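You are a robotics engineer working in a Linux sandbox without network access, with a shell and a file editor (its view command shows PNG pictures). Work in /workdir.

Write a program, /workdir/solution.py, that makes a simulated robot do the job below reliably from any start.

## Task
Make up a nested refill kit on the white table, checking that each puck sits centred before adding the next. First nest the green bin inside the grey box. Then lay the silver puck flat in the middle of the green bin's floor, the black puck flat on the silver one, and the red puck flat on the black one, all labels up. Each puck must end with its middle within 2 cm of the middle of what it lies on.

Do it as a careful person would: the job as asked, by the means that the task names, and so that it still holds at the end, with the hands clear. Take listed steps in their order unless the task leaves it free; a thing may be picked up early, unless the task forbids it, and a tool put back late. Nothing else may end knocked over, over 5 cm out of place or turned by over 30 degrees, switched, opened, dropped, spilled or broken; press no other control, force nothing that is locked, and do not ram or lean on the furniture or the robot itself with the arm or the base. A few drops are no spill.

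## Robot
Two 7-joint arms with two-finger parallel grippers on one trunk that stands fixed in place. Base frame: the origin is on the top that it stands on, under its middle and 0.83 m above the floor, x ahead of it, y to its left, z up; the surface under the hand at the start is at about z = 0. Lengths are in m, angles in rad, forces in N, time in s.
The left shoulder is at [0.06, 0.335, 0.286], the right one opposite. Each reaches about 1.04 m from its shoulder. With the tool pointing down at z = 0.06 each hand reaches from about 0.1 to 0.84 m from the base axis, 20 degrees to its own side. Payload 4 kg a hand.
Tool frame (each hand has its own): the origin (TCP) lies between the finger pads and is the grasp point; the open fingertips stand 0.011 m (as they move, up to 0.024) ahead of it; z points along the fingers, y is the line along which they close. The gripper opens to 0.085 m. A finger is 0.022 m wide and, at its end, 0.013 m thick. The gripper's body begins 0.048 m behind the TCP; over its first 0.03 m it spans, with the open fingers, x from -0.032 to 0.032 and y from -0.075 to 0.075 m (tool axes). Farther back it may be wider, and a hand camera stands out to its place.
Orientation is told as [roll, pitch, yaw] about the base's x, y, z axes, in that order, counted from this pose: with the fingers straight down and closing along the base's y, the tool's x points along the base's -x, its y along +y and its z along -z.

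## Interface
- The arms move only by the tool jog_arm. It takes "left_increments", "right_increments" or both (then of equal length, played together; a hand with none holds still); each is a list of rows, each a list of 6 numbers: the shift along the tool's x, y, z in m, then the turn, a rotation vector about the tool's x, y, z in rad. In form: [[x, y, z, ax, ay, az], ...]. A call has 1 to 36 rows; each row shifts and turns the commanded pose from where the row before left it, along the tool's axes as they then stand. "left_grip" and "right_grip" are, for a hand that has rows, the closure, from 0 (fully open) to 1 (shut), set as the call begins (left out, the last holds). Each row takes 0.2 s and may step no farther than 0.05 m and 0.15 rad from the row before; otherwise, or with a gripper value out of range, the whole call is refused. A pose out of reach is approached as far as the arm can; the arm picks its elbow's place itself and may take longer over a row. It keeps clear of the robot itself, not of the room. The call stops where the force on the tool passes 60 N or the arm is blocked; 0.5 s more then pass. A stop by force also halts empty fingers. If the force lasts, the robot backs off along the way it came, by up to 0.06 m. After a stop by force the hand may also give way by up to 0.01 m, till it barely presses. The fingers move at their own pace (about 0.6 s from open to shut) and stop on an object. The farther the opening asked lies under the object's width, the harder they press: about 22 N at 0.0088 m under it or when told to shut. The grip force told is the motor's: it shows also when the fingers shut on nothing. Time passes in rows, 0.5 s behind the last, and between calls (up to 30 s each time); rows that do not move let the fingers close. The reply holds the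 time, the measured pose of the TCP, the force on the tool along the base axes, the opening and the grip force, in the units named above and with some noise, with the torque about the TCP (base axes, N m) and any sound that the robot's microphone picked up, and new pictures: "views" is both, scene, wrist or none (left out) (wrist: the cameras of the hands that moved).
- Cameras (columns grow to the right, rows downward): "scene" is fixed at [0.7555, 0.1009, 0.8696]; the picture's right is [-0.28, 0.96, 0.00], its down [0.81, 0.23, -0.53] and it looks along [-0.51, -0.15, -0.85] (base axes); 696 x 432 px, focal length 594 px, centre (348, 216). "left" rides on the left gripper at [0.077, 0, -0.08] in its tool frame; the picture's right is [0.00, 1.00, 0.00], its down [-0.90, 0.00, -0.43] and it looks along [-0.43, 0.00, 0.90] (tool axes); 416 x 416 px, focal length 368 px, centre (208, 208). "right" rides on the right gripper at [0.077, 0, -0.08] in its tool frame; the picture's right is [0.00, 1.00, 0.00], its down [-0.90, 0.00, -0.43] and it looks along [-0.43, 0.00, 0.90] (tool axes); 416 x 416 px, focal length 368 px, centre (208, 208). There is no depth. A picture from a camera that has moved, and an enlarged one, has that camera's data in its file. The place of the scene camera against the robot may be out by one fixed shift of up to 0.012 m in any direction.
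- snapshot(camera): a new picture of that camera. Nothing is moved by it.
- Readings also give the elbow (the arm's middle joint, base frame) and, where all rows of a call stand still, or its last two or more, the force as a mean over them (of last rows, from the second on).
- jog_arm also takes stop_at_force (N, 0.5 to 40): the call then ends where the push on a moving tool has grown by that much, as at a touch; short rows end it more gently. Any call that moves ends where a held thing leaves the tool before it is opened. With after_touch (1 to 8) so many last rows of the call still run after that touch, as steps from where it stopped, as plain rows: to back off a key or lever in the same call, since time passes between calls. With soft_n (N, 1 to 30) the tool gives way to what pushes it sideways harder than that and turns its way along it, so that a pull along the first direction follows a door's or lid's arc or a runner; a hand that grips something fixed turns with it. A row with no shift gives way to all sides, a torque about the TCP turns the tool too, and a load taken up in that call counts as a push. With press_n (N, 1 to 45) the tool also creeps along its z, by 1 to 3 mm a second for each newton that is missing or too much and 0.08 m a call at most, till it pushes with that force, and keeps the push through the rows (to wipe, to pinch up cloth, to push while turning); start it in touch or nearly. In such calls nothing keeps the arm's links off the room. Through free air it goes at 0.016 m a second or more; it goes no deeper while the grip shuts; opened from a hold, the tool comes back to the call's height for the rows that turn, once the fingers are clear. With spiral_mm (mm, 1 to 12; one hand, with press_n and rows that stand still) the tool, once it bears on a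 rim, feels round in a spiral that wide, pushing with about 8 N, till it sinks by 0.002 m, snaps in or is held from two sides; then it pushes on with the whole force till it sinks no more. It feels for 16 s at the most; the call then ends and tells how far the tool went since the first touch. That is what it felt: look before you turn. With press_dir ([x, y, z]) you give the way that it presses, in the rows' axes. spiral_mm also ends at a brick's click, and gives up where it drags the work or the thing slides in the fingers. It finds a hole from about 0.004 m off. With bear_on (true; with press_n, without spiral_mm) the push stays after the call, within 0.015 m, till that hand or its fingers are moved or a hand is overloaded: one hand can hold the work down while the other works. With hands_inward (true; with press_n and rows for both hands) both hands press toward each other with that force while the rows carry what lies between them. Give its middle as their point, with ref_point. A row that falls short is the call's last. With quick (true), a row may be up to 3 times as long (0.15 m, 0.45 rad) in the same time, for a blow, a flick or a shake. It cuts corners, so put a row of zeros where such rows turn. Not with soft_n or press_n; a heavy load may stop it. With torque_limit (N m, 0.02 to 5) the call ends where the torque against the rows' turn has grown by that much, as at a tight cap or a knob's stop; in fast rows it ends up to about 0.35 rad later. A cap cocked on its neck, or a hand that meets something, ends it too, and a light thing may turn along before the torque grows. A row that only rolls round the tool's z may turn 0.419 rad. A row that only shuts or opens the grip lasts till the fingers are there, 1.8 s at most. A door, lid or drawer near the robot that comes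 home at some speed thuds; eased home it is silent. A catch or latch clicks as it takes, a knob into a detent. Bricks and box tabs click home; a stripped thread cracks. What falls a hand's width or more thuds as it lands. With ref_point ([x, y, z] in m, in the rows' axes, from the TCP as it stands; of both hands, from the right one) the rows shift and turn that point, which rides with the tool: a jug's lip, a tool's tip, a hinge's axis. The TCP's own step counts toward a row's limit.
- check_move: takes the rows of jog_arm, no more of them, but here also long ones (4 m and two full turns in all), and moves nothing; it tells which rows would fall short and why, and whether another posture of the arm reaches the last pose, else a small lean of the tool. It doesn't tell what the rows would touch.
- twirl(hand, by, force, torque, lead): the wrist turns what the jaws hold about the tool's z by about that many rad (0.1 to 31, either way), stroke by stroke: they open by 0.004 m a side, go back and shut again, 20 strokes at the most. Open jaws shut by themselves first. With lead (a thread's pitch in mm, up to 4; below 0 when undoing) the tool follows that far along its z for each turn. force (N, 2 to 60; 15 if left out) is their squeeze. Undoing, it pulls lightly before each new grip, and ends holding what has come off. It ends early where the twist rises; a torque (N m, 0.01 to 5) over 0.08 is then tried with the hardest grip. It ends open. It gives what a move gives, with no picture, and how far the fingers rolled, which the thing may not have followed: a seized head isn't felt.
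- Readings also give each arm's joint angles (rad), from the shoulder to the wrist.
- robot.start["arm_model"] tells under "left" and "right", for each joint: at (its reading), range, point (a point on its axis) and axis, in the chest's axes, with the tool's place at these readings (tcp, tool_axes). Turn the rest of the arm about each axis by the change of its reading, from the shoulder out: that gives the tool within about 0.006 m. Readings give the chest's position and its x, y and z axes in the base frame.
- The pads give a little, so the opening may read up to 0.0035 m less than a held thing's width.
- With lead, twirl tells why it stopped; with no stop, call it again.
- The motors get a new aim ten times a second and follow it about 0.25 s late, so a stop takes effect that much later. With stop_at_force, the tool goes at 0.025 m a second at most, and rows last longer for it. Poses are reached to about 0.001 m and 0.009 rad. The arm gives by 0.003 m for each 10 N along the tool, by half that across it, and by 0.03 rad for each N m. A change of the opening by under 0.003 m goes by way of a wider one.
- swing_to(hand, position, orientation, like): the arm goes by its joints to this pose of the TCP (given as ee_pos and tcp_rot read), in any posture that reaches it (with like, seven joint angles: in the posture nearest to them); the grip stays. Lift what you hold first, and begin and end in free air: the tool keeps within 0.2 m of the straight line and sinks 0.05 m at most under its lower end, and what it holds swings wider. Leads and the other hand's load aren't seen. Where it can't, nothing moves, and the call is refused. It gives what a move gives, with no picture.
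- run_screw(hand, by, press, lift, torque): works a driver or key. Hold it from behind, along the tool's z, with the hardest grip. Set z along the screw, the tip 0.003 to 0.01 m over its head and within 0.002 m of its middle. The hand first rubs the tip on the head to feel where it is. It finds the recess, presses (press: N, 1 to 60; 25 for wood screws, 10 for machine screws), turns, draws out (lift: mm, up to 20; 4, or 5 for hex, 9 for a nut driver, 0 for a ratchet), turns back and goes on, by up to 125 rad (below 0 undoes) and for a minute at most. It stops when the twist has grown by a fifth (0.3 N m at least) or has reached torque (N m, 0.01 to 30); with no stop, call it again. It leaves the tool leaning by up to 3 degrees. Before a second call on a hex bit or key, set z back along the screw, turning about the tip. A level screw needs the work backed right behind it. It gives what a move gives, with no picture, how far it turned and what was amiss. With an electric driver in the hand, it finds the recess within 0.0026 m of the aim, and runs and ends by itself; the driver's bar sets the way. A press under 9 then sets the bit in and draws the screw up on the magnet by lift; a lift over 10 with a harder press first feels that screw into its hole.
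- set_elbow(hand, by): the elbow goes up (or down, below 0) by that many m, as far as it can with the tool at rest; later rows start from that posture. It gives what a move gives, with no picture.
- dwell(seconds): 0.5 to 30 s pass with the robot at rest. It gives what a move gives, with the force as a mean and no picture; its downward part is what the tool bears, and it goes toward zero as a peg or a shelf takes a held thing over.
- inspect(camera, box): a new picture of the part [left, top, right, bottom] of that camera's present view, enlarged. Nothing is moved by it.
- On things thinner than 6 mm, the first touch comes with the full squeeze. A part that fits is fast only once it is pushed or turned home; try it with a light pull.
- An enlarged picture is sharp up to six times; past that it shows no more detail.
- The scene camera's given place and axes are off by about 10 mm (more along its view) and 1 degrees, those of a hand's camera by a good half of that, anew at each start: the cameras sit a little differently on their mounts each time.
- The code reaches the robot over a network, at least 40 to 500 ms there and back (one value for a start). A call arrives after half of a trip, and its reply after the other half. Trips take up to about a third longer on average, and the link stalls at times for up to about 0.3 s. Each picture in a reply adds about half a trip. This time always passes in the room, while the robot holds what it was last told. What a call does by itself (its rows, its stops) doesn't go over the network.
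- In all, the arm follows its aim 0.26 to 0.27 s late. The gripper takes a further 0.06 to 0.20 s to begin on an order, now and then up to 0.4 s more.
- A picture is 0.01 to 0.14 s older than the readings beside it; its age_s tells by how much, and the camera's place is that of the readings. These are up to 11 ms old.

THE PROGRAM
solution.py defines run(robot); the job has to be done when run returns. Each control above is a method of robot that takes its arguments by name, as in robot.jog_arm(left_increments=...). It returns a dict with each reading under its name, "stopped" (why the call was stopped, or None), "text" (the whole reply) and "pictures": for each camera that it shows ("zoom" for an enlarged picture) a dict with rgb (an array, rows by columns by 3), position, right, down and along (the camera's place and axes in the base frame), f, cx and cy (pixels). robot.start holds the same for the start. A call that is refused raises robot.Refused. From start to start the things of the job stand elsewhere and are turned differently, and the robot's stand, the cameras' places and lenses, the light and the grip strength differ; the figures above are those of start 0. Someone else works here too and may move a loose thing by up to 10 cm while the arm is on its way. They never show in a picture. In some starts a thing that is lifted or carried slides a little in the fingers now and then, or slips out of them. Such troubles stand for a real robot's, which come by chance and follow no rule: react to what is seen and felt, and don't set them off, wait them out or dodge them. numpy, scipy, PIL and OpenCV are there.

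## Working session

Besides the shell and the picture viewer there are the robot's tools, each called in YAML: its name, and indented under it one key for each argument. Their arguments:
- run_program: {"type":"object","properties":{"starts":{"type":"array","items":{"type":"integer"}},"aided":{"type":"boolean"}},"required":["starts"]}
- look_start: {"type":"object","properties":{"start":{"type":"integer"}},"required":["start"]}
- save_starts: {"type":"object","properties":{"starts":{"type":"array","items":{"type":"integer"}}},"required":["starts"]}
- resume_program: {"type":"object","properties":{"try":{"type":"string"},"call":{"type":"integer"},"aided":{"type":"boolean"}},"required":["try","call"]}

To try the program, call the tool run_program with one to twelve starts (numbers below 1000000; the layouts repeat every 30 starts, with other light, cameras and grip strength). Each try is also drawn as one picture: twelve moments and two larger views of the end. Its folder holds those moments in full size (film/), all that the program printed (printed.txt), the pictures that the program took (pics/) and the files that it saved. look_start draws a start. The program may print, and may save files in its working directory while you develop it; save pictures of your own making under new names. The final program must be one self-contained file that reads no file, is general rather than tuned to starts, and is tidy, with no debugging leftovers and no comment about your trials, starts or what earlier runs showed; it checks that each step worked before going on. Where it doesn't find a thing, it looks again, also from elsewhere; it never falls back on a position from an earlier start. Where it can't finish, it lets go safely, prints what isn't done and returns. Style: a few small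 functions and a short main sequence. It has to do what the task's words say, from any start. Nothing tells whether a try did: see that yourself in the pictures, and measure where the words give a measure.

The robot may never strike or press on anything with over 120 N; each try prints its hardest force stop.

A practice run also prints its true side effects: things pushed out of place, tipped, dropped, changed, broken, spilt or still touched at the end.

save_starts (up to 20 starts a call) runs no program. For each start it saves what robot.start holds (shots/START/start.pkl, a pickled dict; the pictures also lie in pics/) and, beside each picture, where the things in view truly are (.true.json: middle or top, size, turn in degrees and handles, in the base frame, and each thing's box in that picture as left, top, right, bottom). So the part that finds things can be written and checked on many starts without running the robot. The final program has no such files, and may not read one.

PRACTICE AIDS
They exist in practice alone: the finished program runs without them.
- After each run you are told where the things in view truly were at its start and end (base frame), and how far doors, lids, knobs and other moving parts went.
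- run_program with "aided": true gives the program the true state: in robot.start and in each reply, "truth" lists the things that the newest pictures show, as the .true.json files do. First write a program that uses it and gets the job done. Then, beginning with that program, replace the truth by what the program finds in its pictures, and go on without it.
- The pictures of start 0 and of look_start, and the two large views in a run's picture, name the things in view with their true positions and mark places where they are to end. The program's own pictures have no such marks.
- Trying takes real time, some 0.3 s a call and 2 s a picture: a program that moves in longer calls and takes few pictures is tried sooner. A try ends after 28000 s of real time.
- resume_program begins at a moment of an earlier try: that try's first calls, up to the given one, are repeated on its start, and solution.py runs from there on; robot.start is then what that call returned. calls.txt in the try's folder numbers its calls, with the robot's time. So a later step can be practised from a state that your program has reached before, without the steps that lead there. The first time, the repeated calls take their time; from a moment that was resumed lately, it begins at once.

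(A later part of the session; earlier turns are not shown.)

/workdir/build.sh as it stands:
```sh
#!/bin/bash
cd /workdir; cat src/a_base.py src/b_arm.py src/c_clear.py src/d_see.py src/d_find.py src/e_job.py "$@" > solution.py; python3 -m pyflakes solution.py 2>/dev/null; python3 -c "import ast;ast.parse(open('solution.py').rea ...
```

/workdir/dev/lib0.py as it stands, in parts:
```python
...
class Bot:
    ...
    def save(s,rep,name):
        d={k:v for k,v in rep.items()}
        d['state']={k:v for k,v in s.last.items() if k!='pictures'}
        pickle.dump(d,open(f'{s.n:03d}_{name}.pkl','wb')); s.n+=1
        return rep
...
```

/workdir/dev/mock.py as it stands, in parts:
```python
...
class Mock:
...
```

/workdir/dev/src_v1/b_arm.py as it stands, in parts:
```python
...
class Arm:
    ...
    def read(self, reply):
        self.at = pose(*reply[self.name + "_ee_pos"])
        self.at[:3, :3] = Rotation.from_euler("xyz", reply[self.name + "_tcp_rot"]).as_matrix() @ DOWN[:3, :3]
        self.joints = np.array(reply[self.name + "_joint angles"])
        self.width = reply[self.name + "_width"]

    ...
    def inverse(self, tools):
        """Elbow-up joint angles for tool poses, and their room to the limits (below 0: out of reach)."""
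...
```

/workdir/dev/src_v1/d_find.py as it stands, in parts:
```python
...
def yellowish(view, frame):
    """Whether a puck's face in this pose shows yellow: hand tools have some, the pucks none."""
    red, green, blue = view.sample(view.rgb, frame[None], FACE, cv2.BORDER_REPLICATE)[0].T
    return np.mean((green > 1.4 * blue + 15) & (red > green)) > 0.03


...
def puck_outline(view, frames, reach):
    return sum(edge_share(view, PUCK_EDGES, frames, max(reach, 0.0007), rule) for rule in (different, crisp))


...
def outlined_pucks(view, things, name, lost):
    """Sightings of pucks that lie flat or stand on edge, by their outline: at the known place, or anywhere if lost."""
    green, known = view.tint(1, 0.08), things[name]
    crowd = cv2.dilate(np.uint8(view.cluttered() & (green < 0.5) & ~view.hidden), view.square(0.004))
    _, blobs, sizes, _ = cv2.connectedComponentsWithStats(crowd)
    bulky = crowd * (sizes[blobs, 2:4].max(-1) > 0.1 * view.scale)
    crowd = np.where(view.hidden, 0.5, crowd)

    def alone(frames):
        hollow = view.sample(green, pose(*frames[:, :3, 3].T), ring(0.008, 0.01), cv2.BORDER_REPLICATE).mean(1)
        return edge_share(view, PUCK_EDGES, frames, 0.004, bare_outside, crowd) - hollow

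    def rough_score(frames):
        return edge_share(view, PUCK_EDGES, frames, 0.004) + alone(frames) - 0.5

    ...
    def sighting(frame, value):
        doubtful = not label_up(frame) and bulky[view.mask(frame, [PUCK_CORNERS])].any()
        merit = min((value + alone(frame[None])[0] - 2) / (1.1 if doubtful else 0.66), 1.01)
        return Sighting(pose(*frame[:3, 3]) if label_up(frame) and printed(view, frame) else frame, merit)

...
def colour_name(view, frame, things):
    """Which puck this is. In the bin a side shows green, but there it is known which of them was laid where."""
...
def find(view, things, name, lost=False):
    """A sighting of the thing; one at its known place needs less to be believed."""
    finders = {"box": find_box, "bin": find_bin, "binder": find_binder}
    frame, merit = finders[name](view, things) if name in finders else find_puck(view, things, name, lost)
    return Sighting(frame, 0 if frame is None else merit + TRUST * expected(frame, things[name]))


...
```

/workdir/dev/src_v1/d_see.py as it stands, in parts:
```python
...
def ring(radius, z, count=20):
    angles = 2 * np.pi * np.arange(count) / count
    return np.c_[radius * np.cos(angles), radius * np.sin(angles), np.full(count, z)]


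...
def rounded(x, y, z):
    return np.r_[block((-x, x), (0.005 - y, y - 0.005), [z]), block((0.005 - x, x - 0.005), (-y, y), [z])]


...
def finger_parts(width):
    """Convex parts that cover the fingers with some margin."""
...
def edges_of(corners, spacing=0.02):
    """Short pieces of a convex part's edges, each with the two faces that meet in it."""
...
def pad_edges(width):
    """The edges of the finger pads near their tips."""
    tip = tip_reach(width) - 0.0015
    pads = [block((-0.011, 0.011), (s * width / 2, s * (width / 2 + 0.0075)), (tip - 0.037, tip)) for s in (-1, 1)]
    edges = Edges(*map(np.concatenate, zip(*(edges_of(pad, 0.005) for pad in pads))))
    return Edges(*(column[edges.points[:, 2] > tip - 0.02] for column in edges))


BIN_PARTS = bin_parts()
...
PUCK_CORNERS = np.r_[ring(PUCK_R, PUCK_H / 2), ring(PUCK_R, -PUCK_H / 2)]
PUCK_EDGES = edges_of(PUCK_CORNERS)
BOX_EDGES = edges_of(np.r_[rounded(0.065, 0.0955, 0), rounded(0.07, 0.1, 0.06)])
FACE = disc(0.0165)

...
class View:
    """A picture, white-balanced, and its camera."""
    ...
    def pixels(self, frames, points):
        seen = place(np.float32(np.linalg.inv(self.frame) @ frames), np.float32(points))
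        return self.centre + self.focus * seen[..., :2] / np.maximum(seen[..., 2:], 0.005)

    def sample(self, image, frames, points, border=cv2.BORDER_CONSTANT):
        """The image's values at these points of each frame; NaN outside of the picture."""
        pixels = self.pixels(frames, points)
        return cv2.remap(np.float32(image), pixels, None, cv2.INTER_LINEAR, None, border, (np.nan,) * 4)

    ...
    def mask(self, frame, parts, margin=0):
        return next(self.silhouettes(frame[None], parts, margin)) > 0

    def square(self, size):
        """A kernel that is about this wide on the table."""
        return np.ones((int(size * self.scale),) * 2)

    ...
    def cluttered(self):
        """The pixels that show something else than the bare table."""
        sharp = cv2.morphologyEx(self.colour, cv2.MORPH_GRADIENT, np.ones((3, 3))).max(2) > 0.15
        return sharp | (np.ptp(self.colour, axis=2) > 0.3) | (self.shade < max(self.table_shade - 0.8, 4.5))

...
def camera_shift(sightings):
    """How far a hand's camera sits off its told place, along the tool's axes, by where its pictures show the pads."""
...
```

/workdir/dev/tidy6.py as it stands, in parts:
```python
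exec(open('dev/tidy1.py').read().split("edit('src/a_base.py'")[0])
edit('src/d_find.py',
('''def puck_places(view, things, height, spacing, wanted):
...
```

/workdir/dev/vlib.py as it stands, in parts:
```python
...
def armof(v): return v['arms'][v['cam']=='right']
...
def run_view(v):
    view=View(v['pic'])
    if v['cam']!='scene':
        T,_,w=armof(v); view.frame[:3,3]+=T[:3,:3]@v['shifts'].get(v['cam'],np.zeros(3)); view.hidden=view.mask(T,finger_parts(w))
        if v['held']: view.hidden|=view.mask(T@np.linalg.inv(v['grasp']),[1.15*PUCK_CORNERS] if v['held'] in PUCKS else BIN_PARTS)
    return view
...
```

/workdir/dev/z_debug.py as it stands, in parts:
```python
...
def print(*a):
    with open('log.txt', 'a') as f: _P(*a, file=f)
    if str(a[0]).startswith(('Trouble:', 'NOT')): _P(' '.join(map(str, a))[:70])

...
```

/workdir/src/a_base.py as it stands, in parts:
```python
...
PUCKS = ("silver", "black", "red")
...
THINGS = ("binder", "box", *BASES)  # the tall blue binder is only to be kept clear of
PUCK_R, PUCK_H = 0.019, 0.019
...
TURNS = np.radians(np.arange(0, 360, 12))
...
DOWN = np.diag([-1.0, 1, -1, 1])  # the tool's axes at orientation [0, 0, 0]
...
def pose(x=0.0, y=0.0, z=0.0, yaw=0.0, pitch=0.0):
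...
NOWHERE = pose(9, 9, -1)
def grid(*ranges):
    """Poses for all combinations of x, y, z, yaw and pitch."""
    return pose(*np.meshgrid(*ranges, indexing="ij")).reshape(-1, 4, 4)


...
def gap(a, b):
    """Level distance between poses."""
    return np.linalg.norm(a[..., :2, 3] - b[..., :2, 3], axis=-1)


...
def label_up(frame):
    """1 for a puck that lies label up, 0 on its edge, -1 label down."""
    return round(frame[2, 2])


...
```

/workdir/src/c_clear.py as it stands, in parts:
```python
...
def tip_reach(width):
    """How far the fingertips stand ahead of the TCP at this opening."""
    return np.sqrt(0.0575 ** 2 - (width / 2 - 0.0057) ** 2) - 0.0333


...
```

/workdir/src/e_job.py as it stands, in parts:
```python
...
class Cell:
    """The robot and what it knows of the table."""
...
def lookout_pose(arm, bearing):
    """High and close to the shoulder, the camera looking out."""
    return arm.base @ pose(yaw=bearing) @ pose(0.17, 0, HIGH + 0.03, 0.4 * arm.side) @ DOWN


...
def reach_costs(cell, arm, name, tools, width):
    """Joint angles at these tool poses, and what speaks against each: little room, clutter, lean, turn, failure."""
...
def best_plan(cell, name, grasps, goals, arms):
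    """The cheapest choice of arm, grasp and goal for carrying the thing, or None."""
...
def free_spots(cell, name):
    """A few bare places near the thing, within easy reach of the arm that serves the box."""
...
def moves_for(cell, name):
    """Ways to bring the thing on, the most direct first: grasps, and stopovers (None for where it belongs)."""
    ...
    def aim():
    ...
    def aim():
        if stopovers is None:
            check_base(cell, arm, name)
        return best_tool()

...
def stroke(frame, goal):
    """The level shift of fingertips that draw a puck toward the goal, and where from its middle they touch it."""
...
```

View /workdir/dev/m.png

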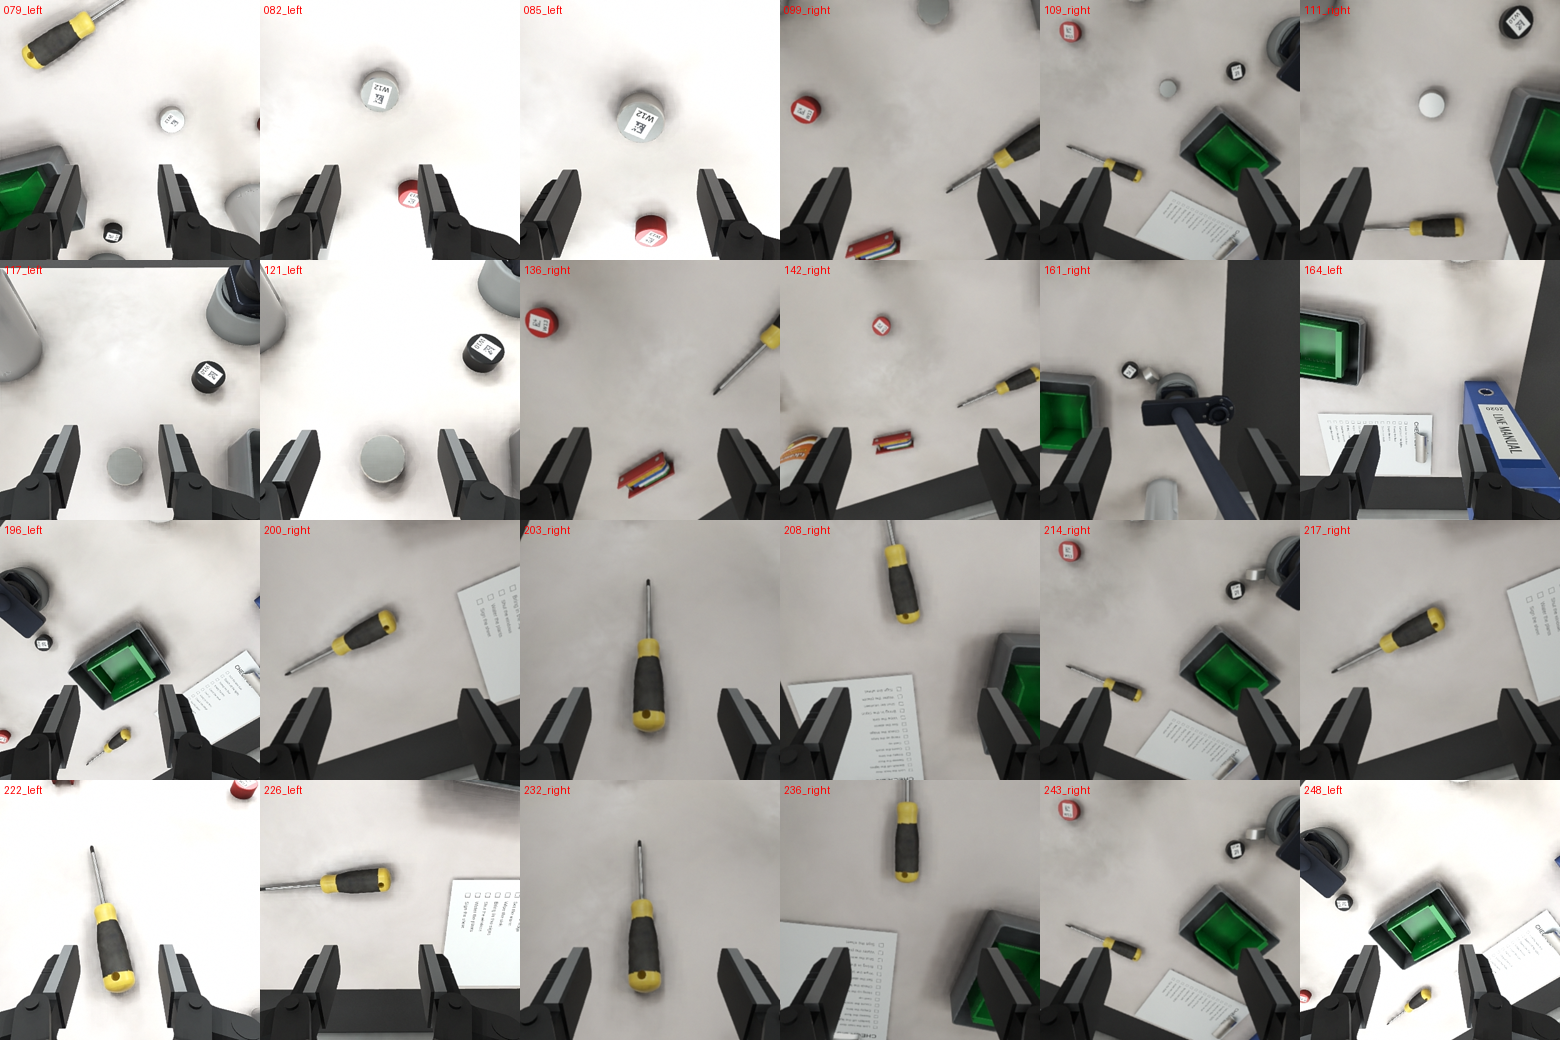

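```bash
cd /workdir; export OMP_NUM_THREADS=1 OPENBLAS_NUM_THREADS=1; cat > dev/u6.py <<'EOF'
import sys,pickle,json,glob
from PIL import Image
SRC=''.join(open('/workdir/src/'+f).read() for f in ('a_base.py','b_arm.py','c_clear.py','d_see.py','d_find.py','e_job.py'))
exec(compile(SRC,'sol','exec'))
np.set_printoptions(linewidth=200,suppress=True,precision=3)
def load(run,n,width=0.045,shift=np.zeros(3)):
    f=glob.glob(f'/workdir/runs/{run}/pics/{n}_*.json')[0]; p=json.load(open(f)); p['rgb']=np.array(Image.open(f[:-4]+'png').convert('RGB'))
    al,dn,rt=(np.array(p[k]) for k in('along','down','right'))
    T=np.eye(4); T[:3,:3]=Rotation.from_matrix(np.c_[-0.43*al-0.9*dn,rt,0.9*al-0.43*dn]).as_matrix(); T[:3,3]=p['position']-T[:3,:3]@(0.077,0,-0.08)
    v=View(p); v.frame[:3,3]+=T[:3,:3]@shift; v.hidden=v.mask(T,finger_parts(width)); return v,T
things=pickle.load(open('/workdir/dev/u1.pkl','rb'))['things']; things['bin']=pose(0.266,0.037,0.004,np.radians(81)); things['silver']=pose(0.4,-0.35,0.0095,0,np.pi)
if __name__=='__main__':
    run='033_start192'; sh={}
    for cam,ns in (('right',('024','029','034')),('left',('028','040'))):
        S=[]
        for n in ns: v,T=load(run,n); S.append((v,T,pad_edges(0.066)))
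        sh[cam]=camera_shift(S)
    print(sh); pickle.dump(sh,open('dev/u6.pkl','wb'))
    for n in sys.argv[1].split(','):
        cam='left' if glob.glob(f'/workdir/runs/{run}/pics/{n}_left*') else 'right'
        v,T=load(run,n,0.066 if int(n)>196 else 0.045,sh[cam]); f,m=find(v,things,'silver',True)
        print(n,cam,'->',None if f is None else (f[:3,3],label_up(f),round(m,2)), '|', [(s.frame[:3,3].round(3).tolist(),label_up(s.frame),round(float(s.merit),2),colour_name(v,s.frame,things),bool(yellowish(v,s.frame))) for s in outlined_pucks(v,things,'silver',True)[:3]])
        if f is not None and m>1: things['silver']=f
EOF
python3 dev/u6.py 149,151,161,190,193,196,200,203,208,210,214,217,222,226
```

```text
{'right': array([-0.001, -0.003,  0.002]), 'left': array([ 0.005,  0.006, -0.005])}
149 right -> None | [([0.213, -0.396, 0.01], 1, 1.01, 'red', False), ([0.213, -0.396, 0.01], 1, 1.01, 'red', False), ([0.107, -0.064, 0.01], 1, 1.01, 'black', False)]
151 right -> None | [([0.106, -0.064, 0.01], 1, 1.01, 'black', False), ([0.106, -0.064, 0.01], 1, 1.01, 'black', False), ([0.109, -0.071, 0.019], 0, 0.59, 'silver', False)]
161 right -> None | [([0.108, -0.063, 0.01], 1, 1.01, 'black', False), ([0.108, -0.063, 0.01], 1, 1.01, 'black', False), ([0.108, -0.063, 0.01], 1, 1.01, 'black', False)]
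190 right -> (array([ 0.445, -0.121,  0.019]), 0, 1.01) | [([0.214, -0.396, 0.01], 1, 1.01, 'red', False), ([0.214, -0.396, 0.01], 1, 1.01, 'red', False), ([0.107, -0.064, 0.01], 1, 1.01, 'black', False)]
193 right -> (array([ 0.444, -0.121,  0.019]), 0, np.float64(1.65)) | [([0.107, -0.063, 0.01], 1, 1.01, 'black', False), ([0.107, -0.063, 0.01], 1, 1.01, 'black', False), ([0.444, -0.121, 0.019], 0, 0.95, 'silver', False)]
196 left -> None | [([0.1, -0.059, 0.019], 0, 0.64, 'silver', False), ([0.1, -0.066, 0.01], 1, 1.01, 'black', False), ([0.1, -0.066, 0.01], 1, 1.01, 'black', False)]
200 right -> None | [([0.447, -0.115, 0.019], 0, 0.57, 'silver', True), ([0.447, -0.115, 0.019], 0, 0.57, 'silver', True), ([0.447, -0.115, 0.019], 0, 0.57, 'silver', True)]
203 right -> None | [([0.463, -0.205, 0.019], 0, 0.52, 'silver', False), ([0.463, -0.205, 0.019], 0, 0.52, 'silver', False), ([0.466, -0.228, 0.019], 0, 0.46, 'silver', False)]
208 right -> None | [([0.308, 0.061, 0.026], 0, 0.66, 'silver', False), ([0.308, 0.061, 0.026], 0, 0.66, 'silver', False), ([0.308, 0.061, 0.026], 0, 0.66, 'silver', False)]
210 right -> None | [([0.189, 0.039, 0.019], 0, 0.44, 'silver', False), ([0.196, 0.093, 0.019], 0, 0.39, 'silver', False), ([0.196, 0.073, 0.019], 0, 0.38, 'silver', False)]
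214 right -> (array([ 0.444, -0.122,  0.019]), 0, np.float64(1.2)) | [([0.213, -0.396, 0.01], 1, 1.01, 'red', False), ([0.213, -0.396, 0.01], 1, 1.01, 'red', False), ([0.107, -0.064, 0.01], 1, 1.01, 'black', False)]
217 right -> None | [([0.446, -0.116, 0.019], 0, 0.47, 'silver', True), ([0.446, -0.116, 0.019], 0, 0.47, 'silver', True), ([0.446, -0.116, 0.019], 0, 0.46, 'silver', True)]
222 left -> None | [([0.456, -0.19, 0.019], 0, 0.17, 'silver', True), ([0.456, -0.19, 0.019], 0, 0.17, 'silver', True), ([0.452, -0.127, 0.01], 1, 0.46, 'silver', True)]
226 left -> None | [([0.594, -0.054, 0.019], 0, 0.61, 'black', False), ([0.594, -0.054, 0.019], 0, 0.62, 'black', False), ([0.599, -0.053, 0.019], 0, 0.36, 'black', False)]
```

```bash
cd /workdir; for f in t46 t48 t49; do echo "== $f"; cut -c1-220 dev/$f.py | head -40; done; cat dev/vlib.py | cut -c1-200 | head -40; ls runs/*/v000.pkl | wc -l; ls runs/*/v*.pkl | wc -l
```

```text
== t46
exec(open('/workdir/dev/vlib.py').read())
from multiprocessing import Pool
def job(run):
    L=[]
    for n,v in views(run):
        if v['cam']=='scene' or 'shifts' not in v or n<8 or armof(v)[0][2,3]<0.09: continue
        th=v['known']; P=[k for k in PUCKS if k in v['out'] and k!=v['held'] and v['out'][k+'_tilt']<5 and 'bin' in th and gap(v['out'][k],th['bin'])<0.05 and th['bin'][2,3]>0]
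        if not P: continue
        k=max(P,key=lambda k:v['out'][k][2,3]); t=v['out'][k]; view=run_view(v)
        th={q:th.get(q,NOWHERE) for q in THINGS}
        px=view.pixels(t,np.array([[0,0,PUCK_H/2]]))[0]
        if px.min()<0 or px.max()>415: continue
        best={}
        for f,m in labelled_pucks(view,th):
            if np.linalg.norm(view.pixels(f,np.array([[0,0,PUCK_H/2]]))[0]-px)<0.012*view.scale:
                lv=round((f-t)[2,3]/PUCK_H)
                if m>best.get(lv,(-9,))[0]: best[lv]=(m,puck_outline(view,f[None],0.0007)[0])
        L.append((run,n,k,view.frame[2,3],round((t[2,3]-0.0165)/PUCK_H),best))
    return L
if __name__=='__main__':
    runs=[r.split('/')[-1] for r in sorted(glob.glob('/workdir/runs/01[34579]_*')+glob.glob('/workdir/runs/020_*'))]
    with Pool(2) as p: R=sum(p.map(job,runs,1),[])
    pickle.dump(R,open('/workdir/dev/t46.pkl','wb'))
    for lo,hi in((0,0.28),(0.28,0.4),(0.4,1)):
        A=[r for r in R if lo<r[3]<hi and 0 in r[5] and len(r[5])>1 and max(x[0] for x in r[5].values())>0.5]
        for sel,tag in((lambda l:l>0,'higher'),(lambda l:l<0,'lower')):
            D=[(max(x[0] for l,x in r[5].items() if sel(l))-r[5][0][0],r[0][1:],r[1],r[2]) for r in A if any(map(sel,r[5]))]
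            if D: print(lo,tag,len(D),np.round(np.percentile([d[0] for d in D],[10,50,90,99,100]),2),[(round(d[0],2),*d[1:]) for d in sorted(D)[-4:]])
== t48
exec(open('/workdir/dev/vlib.py').read())
for run,n,k in (('017_start136',35,'black'),('020_start174',17,'silver')):
    v=load(run,n); view=run_view(v); th={q:v['known'].get(q,NOWHERE) for q in THINGS}; kept=[]
    print(run,{q:np.round(th[q][:3,3],3) for q in PUCKS},'truth',np.round(v['out'][k][:3,3],3))
    for f,m in sorted(labelled_pucks(view,th,k),key=lambda s:-s.merit):
        if m<0.2 or any(unlike(pose(*f[:3,3]),pose(*g[:3,3]))<0.004 for g in kept): continue
        kept.append(f); top=np.median(view.sample(view.rgb,f[None],ring(0.016,PUCK_H/2),cv2.BORDER_REPLICATE)[0],0); white=view.sample(view.paper,f[None],FACE).max()
        print('  ',np.round(f[:3,3],3),'m%.2f'%m,colour_name(view,f,th),'tone %.2f'%(top.mean()/white),[expected(f,th[q]) for q in PUCKS],'centred',np.round(centred(view,f)[:3,3],3))
== t49
import sys; sys.argv=sys.argv[:1]; __name__='x'
exec(open('/workdir/dev/mock.py').read())
for n,run,k in((170,'020_start170',34),(173,'020_start173',33)):
    m=Mock(n); cell=Cell(m); cell.eyes.clutter[:]=0
    v=pickle.load(open(f'/workdir/runs/{run}/v{k+1:03d}.pkl','rb')); cell.things=dict(v['known'])
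    for a in cell.arms: a.aim=lookout_pose(a,a.rest); a.joints=a.inverse(a.aim[None])[0][0]
    for x,y in((0.01,0.032),(0,0.032),(-0.009,0.032),(-0.009,-0.032),(-0.009,0.038)):
        cell.things['red']=cell.things['bin']@pose(x,y,BIN_FLOOR+PUCK_R,np.pi/2,np.pi/2)
        print(n,x,y,[(lambda p:p and round(p.cost,1))(best_plan(cell,'red',g,s,cell.arms)) for g,s in moves_for(cell,'red')])
import sys,pickle,glob,time,json,os
sys.path.insert(0,'/workdir/dev')
from mont import mont
exec(compile(''.join(open('/workdir/src/'+f).read() for f in ('a_base.py','b_arm.py','c_clear.py','d_see.py','d_find.py')),'sol','exec'))
np.set_printoptions(linewidth=200,precision=4,suppress=True)
def load(run,n): return pickle.load(open(glob.glob(f'/workdir/runs/*{run}/v{int(n):03d}.pkl')[-1],'rb'))
def draw(im,view,shape,frame,col):
    rays=shape.points-(np.linalg.inv(frame)@view.frame[:,3])[:3]; fr=np.einsum('ki,kfi->fk',rays,shape.faces)<0
    k=im.shape[0]/view.rgb.shape[0]
    for s in np.flatnonzero(fr[0]!=fr[1]):
        h=shape.tangents[s]*shape.lengths[s]*0.35
        a,b=(view.pixels(frame,[shape.points[s]-h,shape.points[s]+h])+0.5)*k-0.5
        if np.abs([a,b]).max()<5000: cv2.line(im,tuple(np.int32(a*16)),tuple(np.int32(b*16)),col,1,cv2.LINE_AA,4)
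def draw(im,view,parts,frame,col):
    k=im.shape[0]/view.rgb.shape[0]; m=np.zeros(im.shape[:2],np.uint8)
    for p in parts: cv2.fillConvexPoly(m,cv2.convexHull(np.int32(16*((view.pixels(frame,p)+0.5)*k-0.5))),1,shift=4)
    im[(m>0)&(cv2.erode(m,np.ones((3,3)))==0)]=col
CAL=pickle.load(open('/workdir/dev/cal.pkl','rb'))
def true_view(run,v):
    view=View(v['pic']); k=[k for k in CAL if k[0].endswith(run) and k[1]==v['cam']]
    if k:
        x=CAL[k[0]]; D=pose(*x[:3]); D[:3,:3]=Rotation.from_rotvec(x[3:]).as_matrix(); view.frame=view.frame@D
    return view
def armof(v): return v['arms'][v['cam']=='right']
PADS=pickle.load(open('/workdir/dev/pads.pkl','rb')) if os.path.exists('/workdir/dev/pads.pkl') else {}
def pad_view(run,v):
    view=View(v['pic'])
    if v['cam']!='scene':
        T,_,w=armof(v); s=[x for k,x in PADS.items() if k[0].endswith(run) and k[1]==v['cam']][0]
        if s is not None: view.frame[:3,3]+=T[:3,:3]@s
        view.hidden=view.mask(T,finger_parts(w))
        if v['held']:
            view.hidden|=view.mask(T@np.linalg.inv(v['grasp']),[1.15*PUCK_CORNERS] if v['held'] in PUCKS else BIN_PARTS)
    return view
RUNS=[d.split('/')[-1] for d in sorted(glob.glob('/workdir/runs/00[89]_*'))]
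def views(run): return [(int(f[-7:-4]),pickle.load(open(f,'rb'))) for f in sorted(glob.glob(f'/workdir/runs/{run}/v*.pkl'))]
def run_view(v):
    view=View(v['pic'])
    if v['cam']!='scene':
        T,_,w=armof(v); view.frame[:3,3]+=T[:3,:3]@v['shifts'].get(v['cam'],np.zeros(3)); view.hidden=view.mask(T,finger_parts(w))
139
5350
```

```bash
cd /workdir; export OMP_NUM_THREADS=1 OPENBLAS_NUM_THREADS=1; cat > dev/u7.py <<'EOF'
exec(open('/workdir/dev/u6.py').read().replace("__name__=='__main__'","False"))
sh=pickle.load(open('dev/u6.pkl','rb')); run='033_start192'; out=[]
for n in '149,151,161,190,193,214,243'.split(','):
    v,T=load(run,n,0.066 if int(n)>196 else 0.045,sh['right']); th=dict(things); best=None
    for yaw in (0,1.57):
        th['silver']=pose(0.059,-0.053,PUCK_R,yaw,np.pi/2); s=[s for s in outlined_pucks(v,th,'silver',False) if not label_up(s.frame)][0]
        if best is None or s.merit>best.merit: best=s
    f=best.frame; print(n,f[:3,3],round(float(best.merit),2),'outline',puck_outline(v,f[None],0.0007),colour_name(v,f,things))
    px=v.pixels(f,np.zeros((1,3)))[0].astype(int); im=np.uint8(np.clip(v.rgb,0,255)); cr=cv2.dilate(np.uint8(v.cluttered()&~v.hidden),v.square(0.004))*255
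    m=v.mask(f,[PUCK_CORNERS]); cr=np.dstack([cr]*3); cr[m&~ndimage.binary_erosion(m)]=(255,0,0)
    c=lambda a:cv2.resize(np.pad(a,((55,55),(55,55),(0,0)))[px[1]:px[1]+110,px[0]:px[0]+110],(220,220),interpolation=cv2.INTER_CUBIC)
    out.append(np.vstack([c(im),c(cr)]))
Image.fromarray(np.hstack(out)).save('dev/m.png')
EOF
python3 dev/u7.py
```

```text
149 [ 0.056 -0.056  0.019] 0.84 outline [1.158] silver
151 [ 0.057 -0.052  0.019] 0.41 outline [1.089] silver
161 [ 0.058 -0.052  0.019] 0.49 outline [1.326] silver
190 [ 0.057 -0.056  0.019] 0.71 outline [1.112] silver
193 [ 0.058 -0.053  0.019] 0.64 outline [1.147] silver
214 [ 0.057 -0.056  0.019] 0.76 outline [1.184] silver
243 [ 0.06  -0.051  0.019] 0.51 outline [1.24] silver
```

View /workdir/dev/m.png

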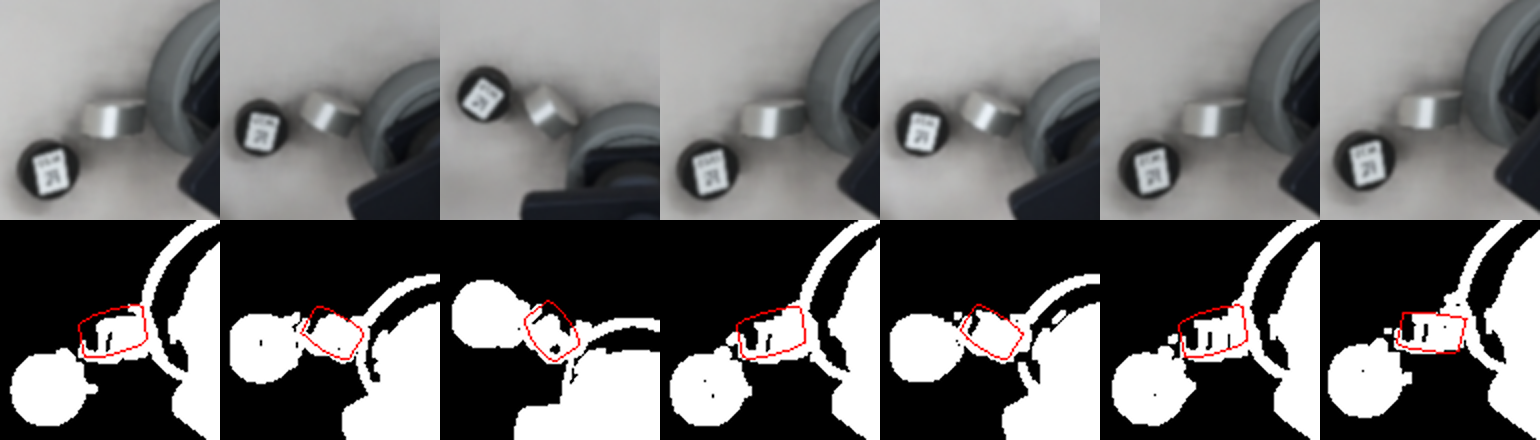

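```bash
cd /workdir; export OMP_NUM_THREADS=1 OPENBLAS_NUM_THREADS=1; cat > dev/u8.py <<'EOF'
import sys; sys.argv=sys.argv[:1]; __name__='x'
exec(open('/workdir/dev/mock.py').read())
m=Mock(192); cell=Cell(m); cell.eyes.clutter[:]=0; cell.things=pickle.load(open('dev/u1.pkl','rb'))['things']; cell.things['bin']=pose(0.266,0.037,0.004,np.radians(81))
for a in cell.arms: a.aim=lookout_pose(a,a.rest); a.joints=a.inverse(a.aim[None])[0][0]
def dragcost(name):
    frame=cell.things[name]; goals=free_spots(cell,name)
    shift,touch=stroke(frame,min(goals,key=lambda g:gap(g,frame),default=frame)); leans=[0]
    tips=pose(pitch=np.radians(leans))@pose(-0.009*np.sign(leans),0,tip_reach(0))@DOWN
    tools=(grid(*frame[:3,3]+touch,TURNS,0)[:,None]@tips).reshape(-1,4,4)
    return [round(float(reach_costs(cell,arm,name,np.array([tools,pose(*shift)@tools]),0)[1].sum(0).min()),1) for arm in cell.arms]
box=cell.things['box']
for tag,f in (('this',pose(0.057,-0.053,PUCK_R,np.radians(47),np.pi/2)),('this, other yaw',pose(0.057,-0.053,PUCK_R,np.radians(-43),np.pi/2)),('mast side',pose(0.04,0.062,PUCK_R,np.radians(147),np.pi/2)),('box end on',box@pose(0,-0.117,PUCK_R,0,np.pi/2)),('box along',box@pose(0,-0.11,PUCK_R,np.pi/2,np.pi/2))):
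    cell.things['silver']=f
    print(tag,[(lambda p:p and round(p.cost,1))(best_plan(cell,'silver',g,s,cell.arms)) for g,s in moves_for(cell,'silver')],'drag',dragcost('silver'))
EOF
python3 dev/u8.py
```

```text
this [None, None, None] drag [inf, inf]
this, other yaw [np.float64(4.0), None, None] drag [inf, inf]
mast side [None, np.float64(2.3), None] drag [inf, inf]
box end on [None, np.float64(1.5), None] drag [inf, inf]
box along [None, None, None] drag [inf, inf]
```

```bash
cd /workdir; export OMP_NUM_THREADS=1 OPENBLAS_NUM_THREADS=1; python3 - <<'EOF'
def sub(p,pairs):
    s=open(p).read()
    for a,b in pairs:
        assert s.count(a)==1,(p,a); s=s.replace(a,b)
    open(p,'w').write(s)
sub('src/d_see.py',[
('''BOX_EDGES = edges_of(np.r_[rounded(0.065, 0.0955, 0), rounded(0.07, 0.1, 0.06)])
''','''BOX_CORNERS = np.r_[rounded(0.065, 0.0955, 0), rounded(0.07, 0.1, 0.06)]
BOX_EDGES = edges_of(BOX_CORNERS)
FOOT_CORNERS = np.r_[ring(0.054, 0), ring(0.054, 0.09)]  # of the mast
''')])
sub('src/d_find.py',[
('''    """Whether a puck's face in this pose shows yellow: hand tools have some, the pucks none."""
    red, green, blue = view.sample(view.rgb, frame[None], FACE, cv2.BORDER_REPLICATE)[0].T
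''','''    """Whether a puck in this pose shows yellow: hand tools have some, the pucks none."""
    faces = FACE if label_up(frame) > 0 else np.r_[FACE, -FACE]
    red, green, blue = view.sample(view.rgb, frame[None], faces, cv2.BORDER_REPLICATE)[0].T
'''),
('''    _, blobs, sizes, _ = cv2.connectedComponentsWithStats(crowd)
    bulky = crowd * (sizes[blobs, 2:4].max(-1) > 0.1 * view.scale)
''','''    stoppers = view.mask(pose(), [FOOT_CORNERS]) | view.mask(things["box"], [BOX_CORNERS])  # a puck may roll up to them
    _, blobs, sizes, _ = cv2.connectedComponentsWithStats(crowd & ~cv2.dilate(np.uint8(stoppers), view.square(0.016)))
    bulky = (blobs > 0) & (sizes[blobs, 2:4].max(-1) > 0.1 * view.scale)
'''),
('''        doubtful = not label_up(frame) and bulky[view.mask(frame, [PUCK_CORNERS])].any()
''','''        mask = view.mask(frame, [PUCK_CORNERS])
        doubtful = not label_up(frame) and (bulky[mask].any() or stoppers[mask].sum() > 0.3 * mask.sum())
''')])
EOF
python3 dev/u6.py 149,151,161,190,193,214,243 | cut -c1-90
cat > dev/u9.py <<'EOF'
"""Lost-puck search on stored views: hits on tilted pucks, and ghosts. Usage: u9.py SRC_DIR OUT"""
import sys
exec(open('/workdir/dev/vlib.py').read().replace("'/workdir/src/'",repr(sys.argv[1]+'/')))
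from multiprocessing import Pool
def job(a):
    f,name,kind=a; v=pickle.load(open(f,'rb')); view=run_view(v); th={q:v['known'].get(q,NOWHERE) for q in THINGS}; th[name]=pose(0.6,-0.7,0.0095)
    fr,m=find(view,th,name,True); t=v['out'].get(name)
    if kind=='ghost':   # every believed on-edge or unlabelled sighting away from all true pucks
        P=[x['centre'][:2] for x in v['truth'] if x['name']=='puck']
        G=[s for s in outlined_pucks(view,th,name,True) if s.merit>1 and not yellowish(view,s.frame) and min([np.linalg.norm(s.frame[:2,3]-p) for p in P]+[9])>0.03]
        return a,[(np.round(s.frame[:3,3],3).tolist(),label_up(s.frame)) for s in G[:1]]
    return a,(m>1,None if fr is None else float(gap(fr,t)))
if __name__=='__main__':
    if not os.path.exists('/workdir/dev/u9_jobs.pkl'):
        A,B=[],[]
        for f in sorted(glob.glob('/workdir/runs/0[12]*/v*.pkl')):
            v=pickle.load(open(f,'rb'))
            if v['cam']=='scene' or 'shifts' not in v or v['held'] or not v['truth'] or sum(x['name']=='puck' for x in v['truth'])<3 or int(f[-7:-4])<5 or armof(v)[0][2,3]<0.14: continue
            view=View(v['pic']); T=[k for k in PUCKS if v['out'][k+'_tilt']>20 and 10<view.pixels(v['out'][k],np.zeros((1,3))).min() and view.pixels(v['out'][k],np.zeros((1,3))).max()<400]
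            A+=[(f,k,'hit') for k in T]; B.append((f,'silver','ghost',armof(v)[0][2,3]))
        rng=np.random.default_rng(0); far=[b[:3] for b in B if b[3]>0.35]; near=[b[:3] for b in B if b[3]<0.35]; print(len(A),len(far),len(near))
        pick=lambda L,n:[L[i] for i in rng.permutation(len(L))[:n]]
        pickle.dump(pick(A,100)+pick(far,130)+pick(near,130),open('/workdir/dev/u9_jobs.pkl','wb'))
    with Pool(2) as p: R=p.map(job,pickle.load(open('/workdir/dev/u9_jobs.pkl','rb')),4)
    pickle.dump(R,open(sys.argv[2],'wb'))
    H=[r for a,r in R if a[2]=='hit']; print('hits',sum(b and d<0.02 for b,d in H),'wrong',sum(b and d>=0.02 for b,d in H),'of',len(H))
    for a,r in R:
        if a[2]=='ghost' and r: print(a[0][14:],r)
EOF
(python3 dev/u9.py /workdir/dev/src_v1 dev/u9_old.pkl; python3 dev/u9.py /workdir/src dev/u9_new.pkl) > dev/u9.txt 2>&1; cat dev/u9.txt
```

```text
{'right': array([-0.001, -0.003,  0.002]), 'left': array([ 0.005,  0.006, -0.005])}
149 right -> (array([ 0.057, -0.054,  0.019]), 0, 1.01) | [([0.213, -0.396, 0.01], 1, 1.01
151 right -> (array([ 0.056, -0.055,  0.019]), 0, np.float64(1.37)) | [([0.106, -0.064, 0.
161 right -> (array([ 0.058, -0.052,  0.019]), 0, np.float64(1.52)) | [([0.108, -0.063, 0.
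190 right -> (array([ 0.057, -0.055,  0.019]), 0, 1.71) | [([0.214, -0.396, 0.01], 1, 1.01
193 right -> (array([ 0.058, -0.053,  0.019]), 0, 1.71) | [([0.107, -0.063, 0.01], 1, 1.01
214 right -> (array([ 0.057, -0.055,  0.019]), 0, 1.71) | [([0.213, -0.396, 0.01], 1, 1.01
243 right -> (array([ 0.056, -0.055,  0.019]), 0, 1.71) | [([0.107, -0.064, 0.01], 1, 1.01
Still running in the background as job /tmp/bash_jobs.1000/39143f734331 (pid 4035).
```

```bash
cd /workdir; sleep 400; cat dev/u9.txt
```

```text
507 379 2155
hits 60 wrong 3 of 100
010_start71/v267.pkl [([0.007, 0.314, 0.019], 0)]
010_start71/v195.pkl [([0.003, -0.307, 0.019], 0)]
010_start71/v335.pkl [([0.003, -0.308, 0.019], 0)]
010_start71/v022.pkl [([0.46, -0.172, 0.019], 0)]
010_start71/v294.pkl [([0.46, -0.172, 0.019], 0)]
016_start132/v060.pkl [([0.017, -0.305, 0.019], 0)]
010_start71/v180.pkl [([0.006, 0.32, 0.019], 0)]
010_start71/v278.pkl [([0.005, 0.321, 0.019], 0)]
010_start71/v377.pkl [([0.003, -0.308, 0.019], 0)]
010_start71/v083.pkl [([0.003, -0.308, 0.019], 0)]
010_start71/v363.pkl [([0.003, -0.308, 0.019], 0)]
010_start71/v040.pkl [([0.006, 0.322, 0.019], 0)]
010_start71/v110.pkl [([0.007, 0.319, 0.019], 0)]
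010_start71/v236.pkl [([0.007, 0.319, 0.019], 0)]
010_start71/v125.pkl [([0.003, -0.308, 0.019], 0)]
010_start71/v096.pkl [([0.006, 0.317, 0.019], 0)]
010_start71/v071.pkl [([0.007, 0.317, 0.019], 0)]
010_start71/v026.pkl [([0.005, 0.32, 0.019], 0)]
016_start139/v031.pkl [([0.356, 0.017, 0.019], 0)]
010_start71/v251.pkl [([0.003, -0.306, 0.019], 0)]
010_start71/v211.pkl [([0.007, 0.318, 0.019], 0)]
010_start71/v349.pkl [([0.003, -0.309, 0.019], 0)]
010_start71/v224.pkl [([0.46, -0.172, 0.019], 0)]
010_start71/v250.pkl [([0.006, 0.321, 0.019], 0)]
010_start71/v068.pkl [([0.007, 0.318, 0.019], 0)]
010_start71/v168.pkl [([0.459, -0.171, 0.019], 0)]
010_start71/v309.pkl [([0.003, 0.321, 0.019], 0)]
010_start71/v182.pkl [([0.46, -0.172, 0.019], 0)]
010_start71/v138.pkl [([0.007, 0.321, 0.019], 0)]
010_start71/v057.pkl [([0.006, 0.319, 0.019], 0)]
010_start71/v167.pkl [([0.003, -0.307, 0.019], 0)]
010_start71/v127.pkl [([0.007, 0.315, 0.019], 0)]
010_start71/v238.pkl [([0.46, -0.171, 0.019], 0)]
010_start71/v323.pkl [([0.006, 0.316, 0.019], 0)]
010_start71/v364.pkl [([0.46, -0.171, 0.019], 0)]
010_start71/v320.pkl [([0.004, 0.32, 0.019], 0)]
016_start132/v006.pkl [([0.275, 0.414, 0.019], 0)]
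013_start136/v016.pkl [([0.267, 0.199, 0.019], 0)]
015_start122/v099.pkl [([0.487, 0.066, 0.019], 0)]
018_start120/v014.pkl [([0.19, 0.315, 0.019], 0)]
013_start140/v007.pkl [([0.212, 0.346, 0.019], 0)]
013_start140/v008.pkl [([0.181, 0.355, 0.019], 0)]
012_start121/v006.pkl [([0.301, 0.254, 0.019], 0)]
018_start148/v006.pkl [([0.192, 0.64, 0.019], 0)]
010_start71/v151.pkl [([0.005, 0.316, 0.019], 0)]
014_start146/v019.pkl [([0.259, 0.032, 0.019], 0)]
013_start136/v012.pkl [([0.52, -0.222, 0.019], 0)]
013_start134/v025.pkl [([0.38, 0.087, 0.019], 0)]
017_start143/v027.pkl [([0.515, 0.023, 0.019], 0)]
017_start132/v006.pkl [([0.27, 0.403, 0.019], 0)]
020_start178/v005.pkl [([0.106, 0.361, 0.019], 0)]
010_start66/v006.pkl [([0.273, 0.345, 0.019], 0)]
017_start121/v011.pkl [([0.234, 0.13, 0.019], 0)]
hits 44 wrong 2 of 100
010_start71/v267.pkl [([0.007, 0.314, 0.019], 0)]
010_start71/v195.pkl [([0.003, -0.307, 0.019], 0)]
010_start71/v335.pkl [([0.003, -0.308, 0.019], 0)]
010_start71/v022.pkl [([0.46, -0.172, 0.019], 0)]
010_start71/v294.pkl [([0.46, -0.172, 0.019], 0)]
016_start132/v060.pkl [([0.017, -0.305, 0.019], 0)]
010_start71/v180.pkl [([0.006, 0.32, 0.019], 0)]
010_start71/v278.pkl [([0.005, 0.321, 0.019], 0)]
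010_start71/v377.pkl [([0.003, -0.308, 0.019], 0)]
010_start71/v083.pkl [([0.003, -0.308, 0.019], 0)]
010_start71/v363.pkl [([0.003, -0.308, 0.019], 0)]
010_start71/v040.pkl [([0.006, 0.322, 0.019], 0)]
010_start71/v110.pkl [([0.007, 0.319, 0.019], 0)]
010_start71/v236.pkl [([0.007, 0.319, 0.019], 0)]
010_start71/v125.pkl [([0.003, -0.308, 0.019], 0)]
010_start71/v096.pkl [([0.006, 0.317, 0.019], 0)]
010_start71/v071.pkl [([0.007, 0.317, 0.019], 0)]
016_start132/v043.pkl [([0.437, -0.119, 0.019], 0)]
010_start71/v026.pkl [([0.005, 0.32, 0.019], 0)]
016_start139/v031.pkl [([0.356, 0.017, 0.019], 0)]
010_start71/v251.pkl [([0.003, -0.306, 0.019], 0)]
010_start71/v211.pkl [([0.007, 0.318, 0.019], 0)]
010_start71/v349.pkl [([0.003, -0.309, 0.019], 0)]
010_start71/v224.pkl [([0.46, -0.172, 0.019], 0)]
010_start71/v250.pkl [([0.006, 0.321, 0.019], 0)]
010_start71/v068.pkl [([0.007, 0.318, 0.019], 0)]
010_start71/v168.pkl [([0.459, -0.171, 0.019], 0)]
010_start71/v309.pkl [([0.003, 0.321, 0.019], 0)]
010_start71/v182.pkl [([0.46, -0.172, 0.019], 0)]
010_start71/v138.pkl [([0.007, 0.321, 0.019], 0)]
010_start71/v057.pkl [([0.006, 0.319, 0.019], 0)]
010_start71/v167.pkl [([0.003, -0.307, 0.019], 0)]
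010_start71/v127.pkl [([0.007, 0.315, 0.019], 0)]
010_start71/v238.pkl [([0.46, -0.171, 0.019], 0)]
010_start71/v323.pkl [([0.006, 0.316, 0.019], 0)]
010_start71/v364.pkl [([0.46, -0.171, 0.019], 0)]
010_start71/v320.pkl [([0.004, 0.32, 0.019], 0)]
016_start132/v006.pkl [([0.275, 0.414, 0.019], 0)]
013_start136/v016.pkl [([0.267, 0.199, 0.019], 0)]
015_start122/v099.pkl [([0.487, 0.066, 0.019], 0)]
024_start170/v010.pkl [([0.438, 0.178, 0.019], 0)]
018_start120/v014.pkl [([0.19, 0.315, 0.019], 0)]
013_start140/v007.pkl [([0.212, 0.346, 0.019], 0)]
013_start140/v008.pkl [([0.181, 0.355, 0.019], 0)]
012_start121/v006.pkl [([0.301, 0.254, 0.019], 0)]
018_start148/v006.pkl [([0.192, 0.64, 0.019], 0)]
010_start71/v151.pkl [([0.005, 0.316, 0.019], 0)]
013_start136/v012.pkl [([0.52, -0.222, 0.019], 0)]
017_start143/v027.pkl [([0.515, 0.023, 0.019], 0)]
017_start132/v006.pkl [([0.27, 0.403, 0.019], 0)]
020_start178/v005.pkl [([0.106, 0.361, 0.019], 0)]
010_start66/v006.pkl [([0.273, 0.345, 0.019], 0)]
017_start121/v011.pkl [([0.234, 0.13, 0.019], 0)]
```

```bash
cd /workdir; export OMP_NUM_THREADS=1 OPENBLAS_NUM_THREADS=1; python3 - <<'EOF'
p='src/d_find.py'; s=open(p).read()
a='''  # a puck may roll up to them
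'''
assert s.count(a)==1
s=s.replace(a,a+'''    stoppers &= ~view.mask(things["bin"], BIN_PARTS)
''')
open(p,'w').write(s)
EOF
cat > dev/u10.py <<'EOF'
import pickle
O,N=(pickle.load(open(f'/workdir/dev/u9_{k}.pkl','rb')) for k in('old','new'))
for (a,o),(_,n) in zip(O,N):
    if a[2]=='hit':
        so,sn=('hit' if b and d<0.02 else 'wrong' if b else 'miss' for b,d in (o,n))
        if so!=sn: print(a[0][14:],a[1],so,'->',sn)
    elif bool(o)!=bool(n): print(a[0][14:],'ghost',o,'->',n)
EOF
timeout 575 python3 dev/u9.py /workdir/src dev/u9_new.pkl | head -1; python3 dev/u10.py
```

```text
015_start143/v025.pkl red hit -> miss
015_start126/v029.pkl red hit -> miss
016_start133/v026.pkl black hit -> miss
016_start122/v026.pkl red wrong -> miss
016_start133/v025.pkl black hit -> miss
017_start139/v028.pkl black hit -> miss
017_start129/v028.pkl red hit -> miss
016_start129/v030.pkl red hit -> miss
024_start170/v007.pkl red hit -> miss
020_start177/v036.pkl red hit -> miss
023_start170/v006.pkl red hit -> miss
020_start173/v039.pkl red hit -> miss
020_start168/v020.pkl black hit -> miss
025_start170/v007.pkl red hit -> miss
015_start129/v024.pkl red hit -> miss
020_start177/v037.pkl red hit -> miss
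020_start173/v034.pkl red hit -> miss
016_start132/v043.pkl ghost [] -> [([0.437, -0.119, 0.019], 0)]
024_start170/v010.pkl ghost [] -> [([0.438, 0.178, 0.019], 0)]
014_start146/v019.pkl ghost [([0.259, 0.032, 0.019], 0)] -> []
013_start134/v025.pkl ghost [([0.38, 0.087, 0.019], 0)] -> []
```

```bash
cd /workdir; export OMP_NUM_THREADS=1 OPENBLAS_NUM_THREADS=1; pkill -f u9.py; rm dev/u9_new.pkl; python3 dev/u9.py /workdir/src dev/u9_new.pkl > dev/u9.txt; head -1 dev/u9.txt; python3 dev/u10.py
```

```text
Still running in the background as job /tmp/bash_jobs.1000/0e2661e5fb84 (pid 4434).
```

```bash
cat /tmp/bash_jobs.1000/0e2661e5fb84/stdout /tmp/bash_jobs.1000/0e2661e5fb84/stderr
```

```text
hits 53 wrong 3 of 100
024_start170/v007.pkl red hit -> miss
020_start177/v036.pkl red hit -> miss
023_start170/v006.pkl red hit -> miss
020_start173/v039.pkl red hit -> miss
025_start170/v007.pkl red hit -> miss
020_start177/v037.pkl red hit -> miss
020_start173/v034.pkl red hit -> miss
016_start132/v043.pkl ghost [] -> [([0.437, -0.119, 0.019], 0)]
018_start148/v010.pkl ghost [] -> [([0.164, 0.301, 0.022], 0)]
023_start170/v009.pkl ghost [] -> [([0.436, 0.149, 0.019], 0)]
024_start170/v010.pkl ghost [] -> [([0.438, 0.178, 0.019], 0)]
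013_start134/v025.pkl ghost [([0.38, 0.087, 0.019], 0)] -> []
024_start170/v009.pkl ghost [] -> [([0.434, 0.177, 0.019], 0)]
```

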